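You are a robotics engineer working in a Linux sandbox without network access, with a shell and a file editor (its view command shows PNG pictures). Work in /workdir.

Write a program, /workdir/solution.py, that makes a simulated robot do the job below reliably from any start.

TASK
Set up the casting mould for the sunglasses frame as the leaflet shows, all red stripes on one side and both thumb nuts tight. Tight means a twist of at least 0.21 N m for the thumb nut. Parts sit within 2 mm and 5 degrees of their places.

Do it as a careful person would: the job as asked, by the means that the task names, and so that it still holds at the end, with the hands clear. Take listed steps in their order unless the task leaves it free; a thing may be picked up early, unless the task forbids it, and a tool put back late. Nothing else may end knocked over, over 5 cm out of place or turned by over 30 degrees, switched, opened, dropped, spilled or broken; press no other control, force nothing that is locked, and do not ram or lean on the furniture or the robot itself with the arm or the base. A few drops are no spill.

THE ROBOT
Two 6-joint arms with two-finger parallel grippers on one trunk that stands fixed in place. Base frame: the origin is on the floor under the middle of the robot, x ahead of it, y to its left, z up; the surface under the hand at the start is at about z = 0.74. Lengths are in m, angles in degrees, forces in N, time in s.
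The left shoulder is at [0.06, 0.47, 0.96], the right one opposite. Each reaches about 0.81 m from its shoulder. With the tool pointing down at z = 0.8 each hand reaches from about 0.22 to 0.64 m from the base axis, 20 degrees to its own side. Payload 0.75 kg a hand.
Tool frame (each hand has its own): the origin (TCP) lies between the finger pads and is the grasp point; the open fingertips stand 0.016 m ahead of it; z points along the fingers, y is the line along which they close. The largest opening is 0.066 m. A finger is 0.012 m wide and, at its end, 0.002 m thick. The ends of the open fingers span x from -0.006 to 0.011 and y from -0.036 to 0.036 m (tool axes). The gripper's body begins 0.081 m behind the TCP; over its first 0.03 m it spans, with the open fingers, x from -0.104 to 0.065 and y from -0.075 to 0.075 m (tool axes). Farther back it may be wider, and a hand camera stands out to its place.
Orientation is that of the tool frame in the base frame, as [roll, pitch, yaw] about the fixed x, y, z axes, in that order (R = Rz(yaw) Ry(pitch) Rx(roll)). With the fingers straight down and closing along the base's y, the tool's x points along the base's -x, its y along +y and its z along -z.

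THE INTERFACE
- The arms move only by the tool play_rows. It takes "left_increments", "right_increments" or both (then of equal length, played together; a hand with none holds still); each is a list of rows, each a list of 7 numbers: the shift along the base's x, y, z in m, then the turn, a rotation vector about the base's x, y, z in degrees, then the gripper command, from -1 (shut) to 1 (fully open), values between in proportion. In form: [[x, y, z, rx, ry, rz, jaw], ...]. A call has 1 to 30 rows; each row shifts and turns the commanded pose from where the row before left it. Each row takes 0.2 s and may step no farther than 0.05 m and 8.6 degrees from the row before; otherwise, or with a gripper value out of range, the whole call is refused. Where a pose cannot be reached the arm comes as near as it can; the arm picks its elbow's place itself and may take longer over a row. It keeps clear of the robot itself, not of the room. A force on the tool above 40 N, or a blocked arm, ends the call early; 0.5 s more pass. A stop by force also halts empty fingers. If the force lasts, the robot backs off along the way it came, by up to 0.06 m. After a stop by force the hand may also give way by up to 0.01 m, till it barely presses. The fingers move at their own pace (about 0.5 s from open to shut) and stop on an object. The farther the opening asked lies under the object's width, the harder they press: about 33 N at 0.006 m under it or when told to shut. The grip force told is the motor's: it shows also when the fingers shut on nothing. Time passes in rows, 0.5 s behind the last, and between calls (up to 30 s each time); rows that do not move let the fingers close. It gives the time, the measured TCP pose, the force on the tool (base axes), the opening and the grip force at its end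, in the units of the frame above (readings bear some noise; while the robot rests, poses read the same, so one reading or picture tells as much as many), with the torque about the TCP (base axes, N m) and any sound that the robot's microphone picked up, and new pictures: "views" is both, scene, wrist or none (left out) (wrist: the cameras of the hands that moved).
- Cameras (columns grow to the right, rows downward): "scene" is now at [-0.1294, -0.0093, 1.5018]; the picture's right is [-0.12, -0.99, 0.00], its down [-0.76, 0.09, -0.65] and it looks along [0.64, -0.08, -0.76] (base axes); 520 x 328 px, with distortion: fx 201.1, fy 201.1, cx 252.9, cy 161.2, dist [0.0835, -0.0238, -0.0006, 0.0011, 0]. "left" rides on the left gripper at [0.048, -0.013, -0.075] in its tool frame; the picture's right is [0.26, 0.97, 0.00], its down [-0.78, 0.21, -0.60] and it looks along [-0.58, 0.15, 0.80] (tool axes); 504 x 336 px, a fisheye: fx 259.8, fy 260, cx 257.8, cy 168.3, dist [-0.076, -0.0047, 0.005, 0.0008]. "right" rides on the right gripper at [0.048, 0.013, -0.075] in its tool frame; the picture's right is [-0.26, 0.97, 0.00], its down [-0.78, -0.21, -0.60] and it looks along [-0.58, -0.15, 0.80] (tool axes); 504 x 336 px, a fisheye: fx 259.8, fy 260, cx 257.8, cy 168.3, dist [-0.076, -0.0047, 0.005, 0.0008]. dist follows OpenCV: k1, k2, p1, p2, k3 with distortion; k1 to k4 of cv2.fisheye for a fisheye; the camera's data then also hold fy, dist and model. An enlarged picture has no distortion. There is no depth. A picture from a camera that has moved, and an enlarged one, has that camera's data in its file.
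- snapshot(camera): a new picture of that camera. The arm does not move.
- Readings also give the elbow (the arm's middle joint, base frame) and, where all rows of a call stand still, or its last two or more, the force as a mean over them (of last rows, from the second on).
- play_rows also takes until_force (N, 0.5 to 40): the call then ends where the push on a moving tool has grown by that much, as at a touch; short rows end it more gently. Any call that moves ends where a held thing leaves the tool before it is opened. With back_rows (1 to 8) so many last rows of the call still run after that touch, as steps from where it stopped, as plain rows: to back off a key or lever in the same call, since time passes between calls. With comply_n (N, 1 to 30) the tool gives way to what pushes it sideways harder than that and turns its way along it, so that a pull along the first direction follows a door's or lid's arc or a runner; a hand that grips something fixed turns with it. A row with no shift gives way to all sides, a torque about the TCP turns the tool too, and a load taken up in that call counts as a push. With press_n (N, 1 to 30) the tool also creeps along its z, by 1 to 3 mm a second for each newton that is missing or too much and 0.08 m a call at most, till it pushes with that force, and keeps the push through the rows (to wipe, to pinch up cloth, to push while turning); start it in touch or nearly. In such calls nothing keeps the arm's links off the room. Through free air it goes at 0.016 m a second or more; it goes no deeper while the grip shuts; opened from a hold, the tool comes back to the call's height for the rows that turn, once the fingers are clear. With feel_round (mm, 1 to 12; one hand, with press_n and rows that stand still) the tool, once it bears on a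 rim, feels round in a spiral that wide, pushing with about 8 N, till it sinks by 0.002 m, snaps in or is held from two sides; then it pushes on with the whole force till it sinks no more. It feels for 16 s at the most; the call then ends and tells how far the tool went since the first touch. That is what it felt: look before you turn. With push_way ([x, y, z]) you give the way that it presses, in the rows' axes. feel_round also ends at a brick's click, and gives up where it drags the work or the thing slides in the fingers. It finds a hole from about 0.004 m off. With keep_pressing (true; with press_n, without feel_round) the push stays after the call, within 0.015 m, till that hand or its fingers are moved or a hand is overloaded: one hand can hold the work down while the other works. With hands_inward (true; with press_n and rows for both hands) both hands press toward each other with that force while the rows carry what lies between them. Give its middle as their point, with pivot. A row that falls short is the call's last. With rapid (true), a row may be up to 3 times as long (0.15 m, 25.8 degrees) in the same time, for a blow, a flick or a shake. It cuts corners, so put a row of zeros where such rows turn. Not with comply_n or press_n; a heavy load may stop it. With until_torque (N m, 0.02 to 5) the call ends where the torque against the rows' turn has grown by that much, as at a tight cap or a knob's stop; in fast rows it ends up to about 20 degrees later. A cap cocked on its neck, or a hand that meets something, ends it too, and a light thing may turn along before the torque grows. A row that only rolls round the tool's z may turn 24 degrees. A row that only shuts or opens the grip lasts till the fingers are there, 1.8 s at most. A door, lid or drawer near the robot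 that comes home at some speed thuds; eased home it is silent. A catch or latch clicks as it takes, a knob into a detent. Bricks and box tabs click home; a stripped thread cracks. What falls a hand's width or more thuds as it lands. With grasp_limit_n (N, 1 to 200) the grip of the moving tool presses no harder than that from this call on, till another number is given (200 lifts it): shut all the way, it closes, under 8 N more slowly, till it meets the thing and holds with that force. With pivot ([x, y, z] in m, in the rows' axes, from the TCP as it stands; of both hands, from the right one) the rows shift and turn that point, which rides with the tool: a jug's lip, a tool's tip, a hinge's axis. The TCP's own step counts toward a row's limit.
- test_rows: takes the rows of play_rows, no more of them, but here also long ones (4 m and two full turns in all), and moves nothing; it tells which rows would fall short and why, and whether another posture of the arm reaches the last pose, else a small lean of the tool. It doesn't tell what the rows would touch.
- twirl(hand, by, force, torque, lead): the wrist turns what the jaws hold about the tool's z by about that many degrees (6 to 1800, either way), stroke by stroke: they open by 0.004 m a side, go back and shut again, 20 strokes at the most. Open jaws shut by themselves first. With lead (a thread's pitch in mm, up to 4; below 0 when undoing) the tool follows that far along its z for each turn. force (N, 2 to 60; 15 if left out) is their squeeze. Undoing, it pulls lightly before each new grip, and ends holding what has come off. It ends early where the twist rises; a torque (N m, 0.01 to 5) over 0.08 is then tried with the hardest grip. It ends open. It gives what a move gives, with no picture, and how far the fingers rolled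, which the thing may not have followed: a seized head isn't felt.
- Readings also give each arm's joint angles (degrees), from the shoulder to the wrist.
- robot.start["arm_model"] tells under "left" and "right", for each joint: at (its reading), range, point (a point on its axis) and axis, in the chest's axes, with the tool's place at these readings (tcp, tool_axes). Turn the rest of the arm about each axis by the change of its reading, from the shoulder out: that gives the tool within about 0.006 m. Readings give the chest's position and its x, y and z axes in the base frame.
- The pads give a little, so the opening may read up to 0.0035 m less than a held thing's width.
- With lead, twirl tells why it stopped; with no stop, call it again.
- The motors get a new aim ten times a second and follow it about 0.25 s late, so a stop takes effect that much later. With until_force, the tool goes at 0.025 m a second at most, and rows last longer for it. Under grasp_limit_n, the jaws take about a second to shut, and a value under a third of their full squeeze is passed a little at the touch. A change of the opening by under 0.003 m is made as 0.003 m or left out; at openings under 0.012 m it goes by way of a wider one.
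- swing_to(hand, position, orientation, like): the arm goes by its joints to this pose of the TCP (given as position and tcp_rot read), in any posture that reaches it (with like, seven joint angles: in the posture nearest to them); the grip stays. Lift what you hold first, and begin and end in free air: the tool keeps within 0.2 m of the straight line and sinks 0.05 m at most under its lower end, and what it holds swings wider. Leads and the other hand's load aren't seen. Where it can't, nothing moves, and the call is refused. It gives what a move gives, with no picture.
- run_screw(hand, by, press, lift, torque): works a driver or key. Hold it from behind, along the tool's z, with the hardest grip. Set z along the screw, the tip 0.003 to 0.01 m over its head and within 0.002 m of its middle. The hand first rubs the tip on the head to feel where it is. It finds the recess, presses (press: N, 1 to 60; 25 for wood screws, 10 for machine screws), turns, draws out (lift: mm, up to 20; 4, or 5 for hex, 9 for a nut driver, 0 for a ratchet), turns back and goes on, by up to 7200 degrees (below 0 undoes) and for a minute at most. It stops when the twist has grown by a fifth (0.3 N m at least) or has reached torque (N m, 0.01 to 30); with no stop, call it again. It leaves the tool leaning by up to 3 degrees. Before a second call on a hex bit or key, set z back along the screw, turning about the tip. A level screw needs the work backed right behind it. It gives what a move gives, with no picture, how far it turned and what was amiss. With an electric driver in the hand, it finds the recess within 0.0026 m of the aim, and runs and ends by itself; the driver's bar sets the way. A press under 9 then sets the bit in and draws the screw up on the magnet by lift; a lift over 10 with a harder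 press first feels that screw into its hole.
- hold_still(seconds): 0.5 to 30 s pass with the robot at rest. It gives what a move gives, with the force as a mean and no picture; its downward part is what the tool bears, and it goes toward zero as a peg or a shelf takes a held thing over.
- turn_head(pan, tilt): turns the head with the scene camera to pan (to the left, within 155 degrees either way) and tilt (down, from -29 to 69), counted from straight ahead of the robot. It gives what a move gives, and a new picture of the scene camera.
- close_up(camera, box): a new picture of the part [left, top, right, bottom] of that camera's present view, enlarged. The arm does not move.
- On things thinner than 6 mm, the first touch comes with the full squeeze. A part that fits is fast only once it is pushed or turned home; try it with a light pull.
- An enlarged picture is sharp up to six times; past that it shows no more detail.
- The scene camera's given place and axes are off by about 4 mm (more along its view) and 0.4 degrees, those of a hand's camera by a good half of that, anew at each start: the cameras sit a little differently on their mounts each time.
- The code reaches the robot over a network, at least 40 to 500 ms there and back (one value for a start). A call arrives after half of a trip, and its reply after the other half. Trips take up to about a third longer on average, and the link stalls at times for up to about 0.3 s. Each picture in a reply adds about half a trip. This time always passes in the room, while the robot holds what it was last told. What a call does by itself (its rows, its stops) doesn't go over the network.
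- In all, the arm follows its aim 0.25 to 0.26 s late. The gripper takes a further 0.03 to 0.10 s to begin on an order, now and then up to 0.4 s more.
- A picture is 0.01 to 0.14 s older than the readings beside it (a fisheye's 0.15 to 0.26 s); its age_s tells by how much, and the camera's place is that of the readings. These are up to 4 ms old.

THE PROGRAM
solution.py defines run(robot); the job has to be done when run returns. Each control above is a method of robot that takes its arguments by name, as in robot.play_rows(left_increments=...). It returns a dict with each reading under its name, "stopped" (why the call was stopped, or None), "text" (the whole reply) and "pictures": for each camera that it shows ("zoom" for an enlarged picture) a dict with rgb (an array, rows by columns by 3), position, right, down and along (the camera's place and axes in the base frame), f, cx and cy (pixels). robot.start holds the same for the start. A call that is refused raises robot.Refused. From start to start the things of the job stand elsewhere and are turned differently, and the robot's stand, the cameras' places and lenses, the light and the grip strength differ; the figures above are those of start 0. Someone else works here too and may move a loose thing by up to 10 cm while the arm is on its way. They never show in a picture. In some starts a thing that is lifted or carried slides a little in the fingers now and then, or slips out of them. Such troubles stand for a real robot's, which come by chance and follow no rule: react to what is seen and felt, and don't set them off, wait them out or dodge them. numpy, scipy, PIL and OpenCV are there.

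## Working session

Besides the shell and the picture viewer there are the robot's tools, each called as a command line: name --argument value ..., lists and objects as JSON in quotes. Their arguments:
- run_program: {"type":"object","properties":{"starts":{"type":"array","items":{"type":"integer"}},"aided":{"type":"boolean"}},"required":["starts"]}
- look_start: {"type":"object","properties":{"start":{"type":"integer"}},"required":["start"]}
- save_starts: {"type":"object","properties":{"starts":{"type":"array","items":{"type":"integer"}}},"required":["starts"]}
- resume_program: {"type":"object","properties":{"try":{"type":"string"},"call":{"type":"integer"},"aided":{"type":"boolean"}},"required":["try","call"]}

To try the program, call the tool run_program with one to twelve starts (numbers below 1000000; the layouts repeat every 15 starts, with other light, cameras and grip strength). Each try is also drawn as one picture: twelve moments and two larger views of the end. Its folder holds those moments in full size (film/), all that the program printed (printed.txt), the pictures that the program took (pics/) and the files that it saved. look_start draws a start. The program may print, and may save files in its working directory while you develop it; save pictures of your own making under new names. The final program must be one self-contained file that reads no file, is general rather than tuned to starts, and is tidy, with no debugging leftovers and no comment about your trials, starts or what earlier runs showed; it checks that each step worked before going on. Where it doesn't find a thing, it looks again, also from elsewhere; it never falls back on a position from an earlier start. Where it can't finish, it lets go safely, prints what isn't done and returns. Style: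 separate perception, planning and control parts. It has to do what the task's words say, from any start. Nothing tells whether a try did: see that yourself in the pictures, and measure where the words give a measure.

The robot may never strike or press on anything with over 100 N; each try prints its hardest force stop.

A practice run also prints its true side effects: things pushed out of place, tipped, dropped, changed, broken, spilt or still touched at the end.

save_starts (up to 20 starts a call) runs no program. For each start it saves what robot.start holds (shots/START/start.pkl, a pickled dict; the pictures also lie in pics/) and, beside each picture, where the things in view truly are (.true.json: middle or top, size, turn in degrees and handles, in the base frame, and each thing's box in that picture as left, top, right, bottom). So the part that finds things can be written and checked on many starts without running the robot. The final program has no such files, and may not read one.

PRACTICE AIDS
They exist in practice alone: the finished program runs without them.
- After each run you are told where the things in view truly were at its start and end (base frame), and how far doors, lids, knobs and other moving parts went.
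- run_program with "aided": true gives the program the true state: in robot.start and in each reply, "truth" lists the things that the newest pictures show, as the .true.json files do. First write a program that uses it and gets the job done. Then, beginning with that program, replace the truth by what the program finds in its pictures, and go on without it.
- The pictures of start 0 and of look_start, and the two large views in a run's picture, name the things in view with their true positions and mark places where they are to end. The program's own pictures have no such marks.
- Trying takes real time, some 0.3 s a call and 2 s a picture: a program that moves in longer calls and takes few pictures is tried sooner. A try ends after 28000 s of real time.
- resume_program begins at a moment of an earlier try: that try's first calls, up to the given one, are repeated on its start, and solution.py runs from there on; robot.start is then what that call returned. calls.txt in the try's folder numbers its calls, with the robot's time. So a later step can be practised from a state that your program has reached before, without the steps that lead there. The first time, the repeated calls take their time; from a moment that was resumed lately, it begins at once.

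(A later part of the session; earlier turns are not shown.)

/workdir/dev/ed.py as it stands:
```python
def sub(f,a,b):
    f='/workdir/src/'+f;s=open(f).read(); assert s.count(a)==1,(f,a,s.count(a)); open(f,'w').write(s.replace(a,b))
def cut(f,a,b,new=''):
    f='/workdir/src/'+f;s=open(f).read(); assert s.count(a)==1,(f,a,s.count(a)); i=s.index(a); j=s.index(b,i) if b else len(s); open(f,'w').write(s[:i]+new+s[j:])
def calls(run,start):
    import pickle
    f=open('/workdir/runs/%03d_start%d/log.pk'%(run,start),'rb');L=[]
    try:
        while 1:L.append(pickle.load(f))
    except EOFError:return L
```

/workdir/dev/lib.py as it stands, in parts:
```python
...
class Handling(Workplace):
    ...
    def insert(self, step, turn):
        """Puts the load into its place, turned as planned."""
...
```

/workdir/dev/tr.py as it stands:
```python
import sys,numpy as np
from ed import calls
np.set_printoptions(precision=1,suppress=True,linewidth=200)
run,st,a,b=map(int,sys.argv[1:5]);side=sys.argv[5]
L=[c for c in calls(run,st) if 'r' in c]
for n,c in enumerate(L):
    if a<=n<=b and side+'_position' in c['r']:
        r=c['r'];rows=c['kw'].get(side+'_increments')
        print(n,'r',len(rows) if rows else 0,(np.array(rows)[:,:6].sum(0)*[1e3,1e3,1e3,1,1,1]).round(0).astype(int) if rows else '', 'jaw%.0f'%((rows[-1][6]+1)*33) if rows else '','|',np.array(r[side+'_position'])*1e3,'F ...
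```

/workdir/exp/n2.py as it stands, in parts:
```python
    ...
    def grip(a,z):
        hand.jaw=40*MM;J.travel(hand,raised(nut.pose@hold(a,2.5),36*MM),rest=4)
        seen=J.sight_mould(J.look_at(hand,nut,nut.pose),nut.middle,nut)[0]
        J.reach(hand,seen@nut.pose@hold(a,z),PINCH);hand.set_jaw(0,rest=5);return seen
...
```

View /workdir/runs/034_start110/film.png

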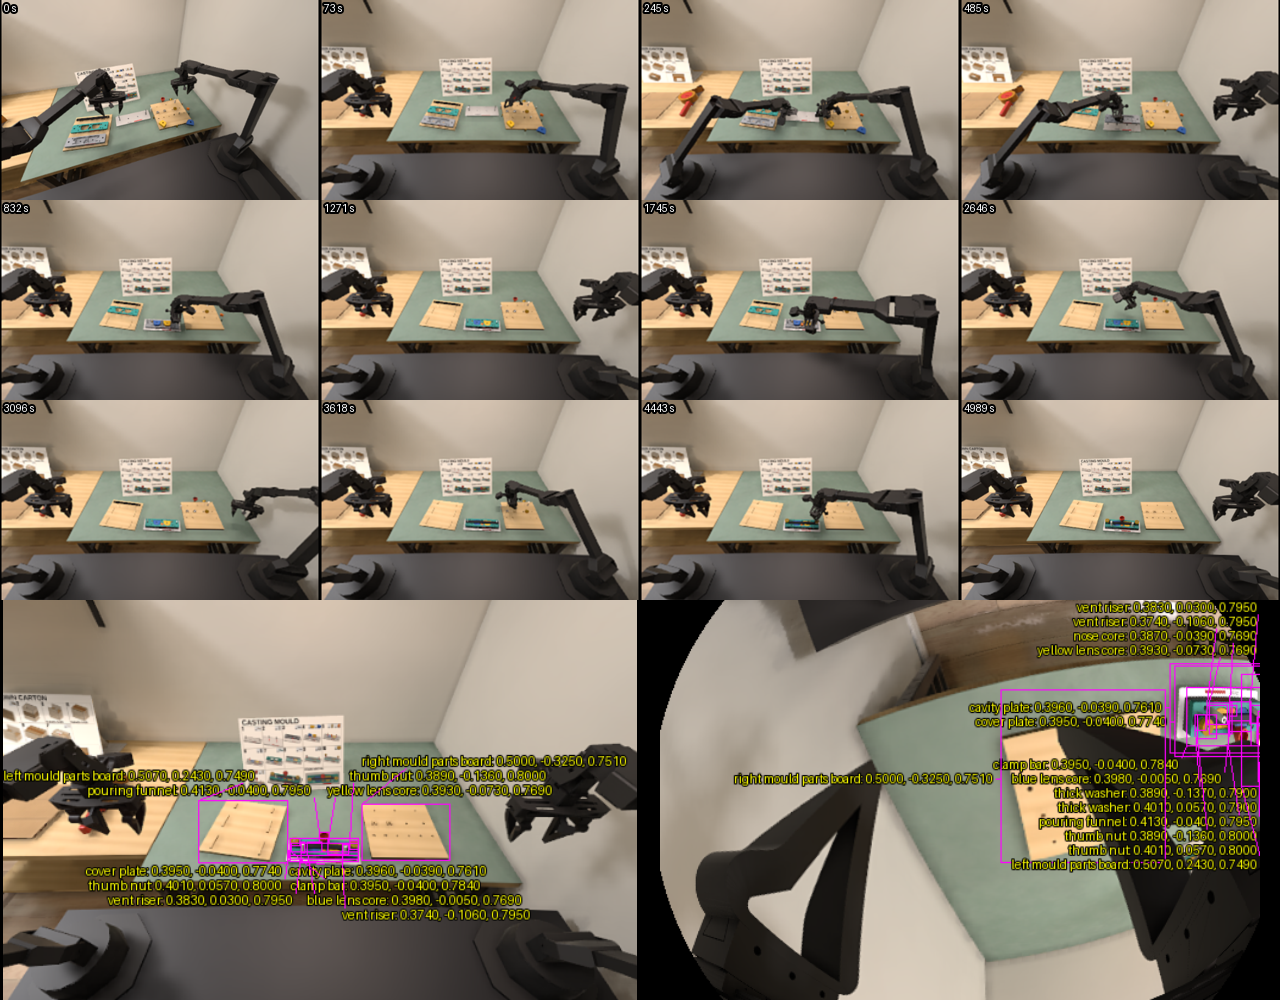

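```bash
cd /workdir/dev; cat > /tmp/q.py <<'E'
import sys,glob,re,numpy as np
sys.path.insert(0,'/workdir/dev')
from ed import *
np.set_printoptions(precision=2,suppress=True,linewidth=200)
for st in (105,107,109,110,112,114):
    L=[c for c in calls(34,st) if 'r' in c]
    for s in ('left','right'):
        free={1:[],-1:[]};grip=[];rest=[]
        for k in range(900,len(L)):
            c=L[k];rows=c['kw'].get(s+'_increments')
            if not rows: continue
            r=c['r'];t=np.array(rows)[:,3:6]; R=np.abs(t[-1,2])
            if r[s+'_grasp_force']>15: grip.append(r[s+'_grasp_force'])
            elif abs(r[s+'_width']-.042)<.002 and R>3 and np.abs(np.array(rows)[:,:3]).sum()<.01: free[int(np.sign(t[-1,2]))].append(r[s+'_ft_torque'][2])
        print(st,s,'grip %.1f'%np.median(grip),'return strokes',np.array(free[1]))
E
python3 /tmp/q.py; python3 tr.py 34 114 998 1018 left; grep -E "wrench|turned" ../runs/034_start107/notes.txt | cut -c1-130
```

```text
105 left grip 32.9 return strokes [-0.07 -0.09 -0.06  0.04 -0.08  0.01 -0.12 -0.03 -0.06 -0.02]
105 right grip 33.0 return strokes [ 0.02  0.02 -0.02]
107 left grip 26.9 return strokes [-0.02 -0.07  0.02 -0.06 -0.08]
107 right grip 27.0 return strokes [ 0.   -0.07 -0.07 -0.04  0.02 -0.02  0.03  0.02]
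109 left grip 33.0 return strokes [-0.05 -0.08 -0.08 -0.08]
109 right grip 33.0 return strokes [0.04 0.02]
110 left grip 33.0 return strokes [-0.01  0.02  0.  ]
110 right grip 33.0 return strokes [-0.06  0.02  0.04 -0.02  0.07]
112 left grip 33.0 return strokes [-0.06 -0.11]
112 right grip 33.0 return strokes [-0.07  0.    0.05]
114 left grip 32.9 return strokes [-0.04 -0.04 -0.05 -0.04 -0.04 -0.07 -0.03 -0.02 -0.02 -0.07 -0.07 -0.07 -0.09 -0.09 -0.08 -0.04  0.02 -0.09 -0.02  0.  ]
114 right grip 33.0 return strokes [ 0.03 -0.01 -0.04 -0.01]
998 r 6 [ 0  0  0  0  0 -8] jaw0 | [403.1  65.2 802.7] F [-11  10   1] Tz 0.07 w24.4 g33 j6 140.3 
999 r 6 [ 0  0  0  0  0 -8] jaw0 | [403.6  65.2 802.7] F [-2  4  1] Tz 0.1 w24.3 g33 j6 132.6 
1000 r 6 [ 0  0  0  0  0 -8] jaw0 | [404.   65.  802.5] F [-4  4  1] Tz 0.13 w24.3 g34 j6 125.2 
1001 r 2 [0 0 1 0 0 0] jaw0 | [404.   65.  802.4] F [-4  5  0] Tz 0.01 w24.3 g33 j6 125.1 
1002 r 3 [0 0 0 0 0 0] jaw42 | [404.   64.9 802.5] F [-2  3  0] Tz -0.01 w42.3 g0 j6 125.1 
1003 r 4 [-2  0  0  0  0 30] jaw42 | [401.8  65.5 802.5] F [-1  2  3] Tz -0.04 w42.3 g0 j6 154.7 
1004 r 4 [0 0 0 0 0 0] jaw0 | [401.8  66.  802.5] F [-5  6  1] Tz -0.06 w24.1 g33 j6 154.8 
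1005 r 6 [ 0  1  0  0  0 -8] jaw0 | [402.2  66.1 802.6] F [-4  3  0] Tz 0.1 w23.9 g33 j6 147.8 
1006 r 6 [ 0  0  0  0  0 -7] jaw0 | [402.7  66.1 802.6] F [-4  4  1] Tz 0.09 w24.1 g33 j6 140.3 
1007 r 6 [ 1  0  0  0  0 -7] jaw0 | [403.3  66.1 802.4] F [-9  9  0] Tz 0.12 w23.9 g33 j6 132.8 
1008 r 6 [ 0  0  0  0  0 -7] jaw0 | [403.9  66.2 802.4] F [ 4 -4  4] Tz 0.1 w23.9 g32 j6 125.3 
1009 r 2 [ 1 -1  1  0  0  0] jaw0 | [403.9  66.2 802.5] F [-10  11  -2] Tz 0.06 w23.9 g32 j6 125.2 
1010 r 3 [0 0 0 0 0 0] jaw42 | [403.9  66.2 802.5] F [-2  2 -1] Tz -0.02 w41.9 g0 j6 125.3 
1011 r 4 [-3  0  0  1  0 30] jaw42 | [401.2  65.8 803.9] F [-13  13   0] Tz -0.05 w41.9 g0 j6 154.2 
1012 r 4 [0 0 0 0 0 0] jaw0 | [401.4  66.1 803.9] F [-10  10   2] Tz -0.07 w24.2 g33 j6 154.6 
1013 r 8 [-1  1  0  0  0 -8] jaw0 | [401.8  66.4 803.7] F [-4  5  0] Tz 0.07 w24.2 g33 j6 147.3 
1014 r 6 [ 1  1  0  0  0 -7] jaw0 | [402.5  66.5 803.8] F [ 2 -5  2] Tz 0.09 w24.2 g33 j6 139.9 
1015 r 6 [ 0  0  0  0  0 -7] jaw0 | [403.1  66.4 803.6] F [  9 -11   4] Tz 0.12 w24.2 g33 j6 132.8 
1016 r 6 [ 0  0  0  0  0 -7] jaw0 | [403.3  66.3 803.5] F [ 8 -8  6] Tz 0.06 w24.2 g33 j6 125.1 
1017 r 2 [ 2 -2  3  0  0  0] jaw0 | [403.2  66.3 803.5] F [ 0 -1  1] Tz 0.04 w24.2 g33 j6 124.9 
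1018 r 3 [0 0 0 0 0 0] jaw42 | [403.3  66.3 803.4] F [0 0 2] Tz 0.0 w42.3 g0 j6 124.9 
[841|1946|2084|173]   turned thumb nut False 0.06 0.0266 153.00696811242952
[862|2006|2190|174]   turned thumb nut False 0.1 0.0267 152.93162705084575
[880|2062|2295|176]   turned thumb nut False 0.13 0.0267 152.70985008847396
[900|2122|2404|177]   turned thumb nut False 0.14 0.0267 159.35555682991367
[919|2177|2506|178]   turned thumb nut False 0.12 0.0266 159.1635611604205
[936|2231|2609|180]   turned thumb nut False 0.08 0.0266 157.34265982557477
[955|2287|2706|182]   turned thumb nut True -0.15 0.0266 131.4232752079639
[977|2342|2812|183]   wrench thumb nut [0.32 0.23 0.08 0.19] 0.0237 [-0.18 -0.77 -2.66] [0.36 0.41 0.69] [-0.1  0.6  3.5]
[985|2359|2915|183]   wrench thumb nut [0.27 0.29 0.16 0.15] 0.0237 [-0.3  -1.16 -3.66] [0.36 0.41 0.19] [ 0.5 -2.3  3.3]
[993|2376|3026|184]   wrench thumb nut [0.2  0.37 0.27 0.23] 0.0235 [ 0.33 -0.21 -4.68] [0.56 0.36 0.69] [-12.   15.4  -0.1]
[1001|2392|3162|184]   wrench thumb nut [0.18 0.27 0.41 0.31] 0.0234 [ 0.51  0.02 -5.18] [0.68 0.44 0.69] [-11.5  12.4  -0.4]
[1021|2435|3293|185]   wrench thumb nut [0.2  0.23 0.21 0.27] 0.0239 [-0.12  0.44 -2.64] [-0.37  0.57  0.72] [ 3.3 -4.8  4.5]
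[1090|2599|3568|196]   turned thumb nut False 0.07 0.027 158.18735980093024
[1109|2657|3694|198]   turned thumb nut False 0.13 0.027 158.62444250962594
[1131|2718|3814|200]   turned thumb nut False 0.13 0.0267 159.41482698769636
[1149|2775|3941|202]   turned thumb nut False 0.15 0.0267 159.8545704379189
[1169|2833|4068|205]   turned thumb nut False 0.13 0.0266 160.5228428877605
[1188|2889|4191|207]   turned thumb nut False 0.09 0.0266 160.59983448497468
[1206|2945|4317|209]   turned thumb nut True -0.14 0.0266 134.21302311631854
[1226|2992|4422|211]   wrench thumb nut [0.14 0.21 0.33 0.16] 0.0239 [-0.53 -0.45 -1.53] [-0.89  0.85  0.48] [2.9 2.7 4.2]
[1234|3008|4515|212]   wrench thumb nut [0.1  0.32 0.35 0.12] 0.0235 [-0.61  0.16 -3.58] [-0.42  1.    0.6 ] [4.8 2.8 2.1]
[1242|3024|4617|212]   wrench thumb nut [0.14 0.21 0.22 0.17] 0.0232 [-1.09 -0.59 -4.21] [-0.42  1.32  0.6 ] [-5.8 -5.5  0.1]
[1250|3041|4705|212]   wrench thumb nut [0.17 0.2  0.2  0.16] 0.0232 [-0.72  0.5  -4.84] [-0.1   1.32  0.51] [-5.7 -5.9  1. ]
[1271|3085|4799|214]   wrench thumb nut [0.11 0.13 0.35 0.1 ] 0.0239 [ 0.28  0.12 -1.74] [-0.44 -0.04  0.69] [2.9 1.7 1.8]
[1279|3101|4871|214]   wrench thumb nut [0.11 0.15 0.22 0.11] 0.0237 [ 0.06  0.14 -2.96] [-0.32  0.02  0.9 ] [-4.5 -2.8  1.5]
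[1287|3118|4945|214]   wrench thumb nut [0.16 0.11 0.23 0.21] 0.0234 [ 0.14  0.49 -3.71] [0.   0.33 0.51] [0.3 0.  2.8]
[1295|3134|5036|214]   wrench thumb nut [0.27 0.14 0.31 0.15] 0.0232 [ 0.18  0.98 -4.49] [0.57 0.76 0.43] [-2.2 -2.4 -0.4]
[1316|3178|5127|217]   wrench thumb nut [0.22 0.08 0.16 0.28] 0.0238 [-0.78 -0.25 -2.26] [0.29 0.35 1.09] [0.7 0.5 1.3]
```

```bash
cd /workdir && wc -l src/*.py
```

```text
   236 src/a_base.py
   129 src/b_solid.py
   202 src/c_parts.py
   309 src/d_vision.py
   207 src/e_survey.py
   308 src/f_plan.py
   156 src/g_control.py
   197 src/h_place.py
   289 src/i_job.py
   281 src/j_job.py
  2314 total
```

```bash
cd /workdir && cat src/j_job.py
```

```text
class Job(Handling):
    """The steps of the leaflet, and what to do when one of them fails."""

    NEAR, ROUND_NUT, TRIES = 0.40, 42 * MM, 12
    is_upset = False

    def in_the_way(self, swept):
        bodies = [(each.solid, raised(each.pose, 1)) for each in swept]
        return [thing for thing in self.loose if clearance([(thing.solid, raised(thing.pose, 1))], bodies, 4 * MM) < 4 * MM]

    def move_aside(self, thing, keep_free):
        move = self.plan(thing, None, keep_free=keep_free)
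        if move is None:
            raise Trouble("the %s cannot be put aside" % thing.kind.name)
        self.report("aside", thing, move)
        return move

    def put_aside(self, thing, keep_free=()):
        if not self.load:
            self.take(thing, self.move_aside(thing, keep_free))
        self.put_down(self.move_aside(thing, keep_free).end)

    def pull_near(self):
        """Draws the bolster towards the robot, so that the hands can work on it nearly upright."""
        start = self.bolster.pose
        edge = self.table.places[self.table.top & (np.abs(self.table.places[..., 1] - start[1, 3]) < 0.13), 0].min()
        goal = flat_frame(max(self.NEAR, edge + 0.07), start[1, 3], TABLE, np.sign(yaw_of(start)) * np.pi / 2)
        if start[0, 3] < goal[0, 3] + 0.025:
            return
        lane = [Thing(self.bolster.solid, pose) for pose in [start, *between(start, goal, 0.04)]]
        for thing in [self.load.thing] if self.load else self.in_the_way(lane):
            self.put_aside(thing, lane)
        holds = [self.reach_stud(arm, [each.pose for each in lane]) for arm in range(2)]
        for hand, _, _ in holds:
            hand.set_jaw(0, rest=4)
        for pose in between(self.bolster.pose, goal, 12 * MM):
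            for hand, hold, _ in holds:
                hand.glide(pose @ hold, 3 * MM, free=False)
        right, left = (apply(hand.pose, point) for hand, _, point in holds)
        self.bolster.pose = flat_frame(*(right + left)[:2] / 2, TABLE, np.arctan2(*((left - right) * goal[1, 0])[1::-1]))
        for hand, _, _ in holds:
            hand.ease()
        for hand, _, _ in holds:
            self.withdraw(hand)
        self.sight_mould([self.cameras.wide("right")], self.bolster.middle)
        self.report("pulled", None, self.bolster.pose[:2, 3] / MM, yaw_of(self.bolster.pose) / DEG)

    def reach_stud(self, arm, lane):
        """Sets the open fingers of one hand round the stud on its side, so that they can follow it along the lane.

        Gives the hand, its pose in the bolster's frame, and the point that pinches.
        """
        hand, grips, start = self.hands[SIDES[arm]], grips_of(STUD_FOOT), lane[0]
        foot = frame(None, np.array([STUD * (2 * arm - 1) * np.sign(start[1, 0]), 0, 14]) * MM)
        passing = [body for pose in lane for body in carried(start @ inverse(pose), self.obstacles(self.bolster))]
        first, *later = (Station([self.models[side] for side in SIDES], STUD_FOOT, grips, pose @ foot,
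                                 passing + [self.bolster.body]) for pose in lane)
        first.costs += np.mean([station.costs for station in later], axis=0)
        first.costs[1 - arm] = np.inf
        move = first_move([first, first], grips)
        if move is None:
            raise Trouble("the %s hand does not reach the bolster" % hand.side)
        self.report("stud", None, move)
        hand.jaw, goal = 36 * MM, move.start @ move.grip.pose
        hold = inverse(start) @ goal
        self.travel(hand, shifted(goal, 65 * MM * way_in(goal)), rest=4)
        self.sight_mould([self.cameras.wide(hand.side)], move.start[:3, 3])
        hand.jaw = move.grip.opening(5 * MM)
        if not self.reach(hand, self.bolster.pose @ hold, move.grip.point):
            raise Trouble("the %s hand does not get round the stud" % hand.side)
        return hand, hold, move.grip.point

    def review(self):
        """Looks over the small parts that stand free on the mould, which a hand may have brushed since they went in."""
        exposed = list(itertools.takewhile(lambda thing: thing.kind not in (None, CAVITY, COVER, BAR, NUT), self.mould[::-1]))
        for hand in self.hands.values():
            things = [thing for thing in exposed if (thing.middle[1] > self.bolster.middle[1] + 0.01) == (hand.side == "left")]
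            if things:
                self.park(self.other(hand))
                next(self.look_round(hand, [np.mean([thing.middle for thing in things], axis=0)], 0.15), None)
                self.inspect(hand, things)

    def off_place(self, thing, step):
        return np.abs(thing.middle - apply(self.seat(step), thing.solid.middle))

    def fetch(self, step):
        """Takes the best part for a step, or clears away what hinders that."""
        kind, seat = step[0], self.seat(step)
        if kind.large:
            self.review()
        if self.missing(kind):
            self.search_plate(kind) if kind.large else self.search(kind, self.last_seen.get(kind))
        parts = [thing for thing in self.loose if thing.kind is kind]
        if not parts:
            raise Trouble("no %s is to be seen" % kind.name)
        swept = [Thing(kind.solid, raised(seat, height)) for height in np.linspace(0, kind.entry + 10 * MM, 4)]
        hindering = [thing for thing in self.in_the_way(swept) if thing.kind is not kind]
        if hindering:
            return self.put_aside(hindering[0], swept)
        parts = self.in_the_way(swept) or parts
        options = [(move, thing) for thing in parts if (move := self.plan(thing, seat))]
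        if options:
            move, thing = min(options, key=lambda option: option[0].cost)
            self.report("plan", thing, move)
            in_place = self.off_place(thing, step).max() < 3 * MM and abs(thing.pose[2, 2]) > 0.96
            return self.set_upright(thing, move, step) if in_place and not kind.large else self.take(thing, move)
        for thing, neighbour in itertools.product(parts, self.loose):
            near = np.linalg.norm(thing.middle - neighbour.middle) < 0.08 + neighbour.solid.radius
            if near and neighbour is not thing and self.plan(thing, seat, [neighbour]) and self.plan(neighbour, None):
                return self.put_aside(neighbour)
        raise Trouble("no hand can bring the %s to its place" % kind.name)

    def deliver(self, step):
        """Brings the load to its place, or to where it can be taken anew."""
        thing = self.load.thing
        move = self.plan(thing, self.seat(step)) if thing.kind is step[0] and self.load.failures < 3 else None
        self.report("replan", thing, move)
        if move is None:
            self.put_aside(thing)
        elif move.final:
            self.insert(step, inverse(self.seat(step)) @ move.end)
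        else:
            self.put_down(move.end)

    def sight_nut(self, hand, nut):
        """Sees how far down its stud a nut is. Gives its pose as this hand sees it."""
        pictures, seat = self.look_at(hand, nut, nut.pose), self.seat(nut.step)[2, 3]
        seen = self.sight_mould(pictures, nut.middle, nut)[0]
        match = fit(pictures, carried(seen, [nut.body]), seen @ nut.pose, FLAT * [0.3, 0.3, 3, 1, 1, 1],
                    carried(seen, self.obstacles(nut)))
        if match.support < 0.5:
            raise Trouble("the thumb nut is not to be seen on its stud")
        height = np.clip((match.motion @ nut.pose)[2, 3] - seat, 0, THREAD)
        nut.pose, nut.snug = raised(self.seat(nut.step), height), nut.snug and height < 1.5 * MM
        self.report("nut", nut, height / MM, self.bolster.pose[:2, 3] / MM, yaw_of(self.bolster.pose) / DEG, match)
        return seen @ nut.pose

    def grip_nut(self, hand):
        hand.set_jaw(0, rest=4)
        if abs(hand.width - 25.5 * MM) > 3 * MM:
            raise Trouble("the fingers missed the thumb nut")

    def tighten(self, nut):
        """Turns a nut on: by a long stroke of the fingertips until it meets its seat, after that by short ones.

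        For these the fingers go down astride the bar. Their broad part holds more twist, and the mould cannot swing away.
        """
        nut.pose = raised(self.seat(nut.step), nut.pose[2, 3] - self.seat(nut.step)[2, 3])
        side, holds = turning_stroke([self.models[side] for side in SIDES], nut.pose, self.obstacles(nut))
        hand, was_snug = self.hands[side], nut.snug
        if was_snug:
            holds = raised(holds[np.abs(holds[2:-2, 1, 1]).argmax():][:5], -8.5 * MM)
        self.report("stroke", nut, side, len(holds), np.arccos(-holds[0][2, 2]) / DEG)
        self.park(self.other(hand))
        hand.jaw = self.ROUND_NUT
        self.travel(hand, raised(nut.pose @ holds[0], (44 if was_snug else 36) * MM), rest=4)
        holds = self.sight_nut(hand, nut) @ holds
        if nut.snug == was_snug:
            if not self.reach(hand, holds[0], PINCH):
                raise Trouble("the fingers do not get round the thumb nut")
            try:
                self.wrench(hand, nut, holds) if nut.snug else self.spin(hand, nut, holds)
            finally:
                hand.set_jaw(self.ROUND_NUT, rest=3)
            self.withdraw(hand)

    def spin(self, hand, nut, holds):
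        self.grip_nut(hand)
        path = hand.model.joints_for(holds)
        nut.snug, nut.proofs = bool(hand.follow(path[1:] - path[0] + hand.q, 1, False, until_torque=0.12)), 0
        self.report("turned", nut, nut.snug, hand.torque[2], hand.width, hand.q[5] / DEG)
        hand.ease()

    def wrench(self, hand, nut, holds):
        """Short, slow strokes, until the twist has been well over what is asked in several of them."""
        for _ in range(4):
            self.grip_nut(hand)
            stroke = hand.pose @ inverse(holds[0]) @ holds
            twists = [hand.roll(goal, PINCH, 6) for goal in stroke[1:]]
            self.report("wrench", nut, np.round(twists, 2), hand.width, hand.error(holds[-1], PINCH), hand.force)
            hand.ease()
            nut.proofs += np.interp(max(twists), [TIGHT, 2 * TIGHT], [0, 1])
            nut.snug, nut.done = max(twists) > 0.6 * TIGHT, nut.proofs > 2.7
            if nut.done:
                return
            hand.set_jaw(self.ROUND_NUT, rest=3)
            hand.roll(stroke[0], PINCH, 2)

    def placed(self, step):
        return next((thing for thing in self.mould if thing.step == step), None)

    def advance(self, step):
        """One action towards a step of the leaflet."""
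        if self.load:
            self.deliver(step)
        elif self.placed(step):
            self.tighten(self.placed(step))
        else:
            self.fetch(step)

    def recover(self):
        """Gets the hands free after a mishap, and notes what has been dropped or moved."""
        dropped = self.load if self.load and not self.load.is_held else None
        if dropped:
            dropped.thing.pose, self.load = dropped.pose, None
            self.loose.remove(dropped.thing)
            self.last_seen[dropped.thing.kind] = dropped.thing.middle
        elif self.load:
            self.load.failures += 1
        for hand in self.hands.values():
            hand.model.shunned += (hand.pose,)
            hand.ease()
            if self.passage(hand).room(hand.q) < 12 * MM:
                self.lift() if self.load and self.load.hand is hand else self.withdraw(hand)
        if self.mould_is_lost:
            self.search_mould()
        self.is_upset = self.mould_is_lost = False
        step = self.steps_left()[0] if dropped else None
        if dropped and dropped.thing.kind is step[0] and self.off_place(dropped.thing, step)[:2].max() < 6 * MM:
            self.loose.append(dropped.thing)
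            self.confirm(dropped.hand, dropped.thing, step, self.turn_at(step, dropped.thing))

    def attempt(self, action, *arguments, times=1):
        """Tries an action; tells what went wrong the last time, if it never worked."""
        for _ in range(times):
            try:
                if self.is_upset:
                    self.recover()
                action(*arguments)
                return None
            except Exception as trouble:
                self.report("TROUBLE", None, trouble)
                print("Setback: %s." % trouble)
                self.is_upset, mishap = True, trouble
        return mishap

    def steps_left(self):
        return [step for step in LEAFLET if not any(thing.step == step and thing.done for thing in self.mould)]

    def prepare(self):
        if trouble := self.attempt(self.survey, times=3):
            raise Trouble(trouble)
        self.report("found", None, *["%s%s%.1f" % (t.kind.name[:5], (t.middle / MM).round(0).astype(int), t.pose[2, 2]) for t in self.loose])
        self.attempt(self.pull_near, times=5)

    def assemble(self):
        """Works through the leaflet. Only a nut that cannot be proved tight does not hold up the steps after it."""
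        tries = dict.fromkeys(LEAFLET, 0)
        while steps := [step for step in self.steps_left() if tries[step] <= self.TRIES or not self.placed(step)]:
            if tries[steps[0]] > self.TRIES:
                raise Trouble("the %s does not get to its place" % steps[0][0].name)
            self.report("step" if not self.load else "carry", None, LEAFLET.index(steps[0]), steps[0][0].name)
            tries[steps[0]] += 1 if self.attempt(self.advance, steps[0]) else 0.25
            if self.placed(LEAFLET[-1]):
                self.attempt(self.review)

    def clear_hands(self):
        """Sets down what is still held, if need be right below, and takes the hands away."""
        if self.load and self.attempt(self.put_aside, self.load.thing) and self.load:
            hand = self.load.hand
            passage = self.passage(hand)
            below = (raised(hand.pose, -depth) for depth in np.arange(0, 1, 2 * MM))
            hand.glide(next(pose for pose in below if passage.room(hand.model.joints_for(pose)) < 2 * MM), 3 * MM, free=False)
            self.let_go(self.load.pose)
        for hand in self.hands.values():
            self.park(hand)


def run(robot):
    job = Job(robot)
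    try:
        job.prepare()
        job.assemble()
    except Trouble as trouble:
        print("Stopped: %s." % trouble)
    if job.attempt(job.clear_hands, times=3):
        print("The hands could not be taken clear.")
    for kind, x, y, _ in job.steps_left():
        print("Not done: the %s at (%d, %d) mm on the bolster plate." % (kind.name, x, y))
```

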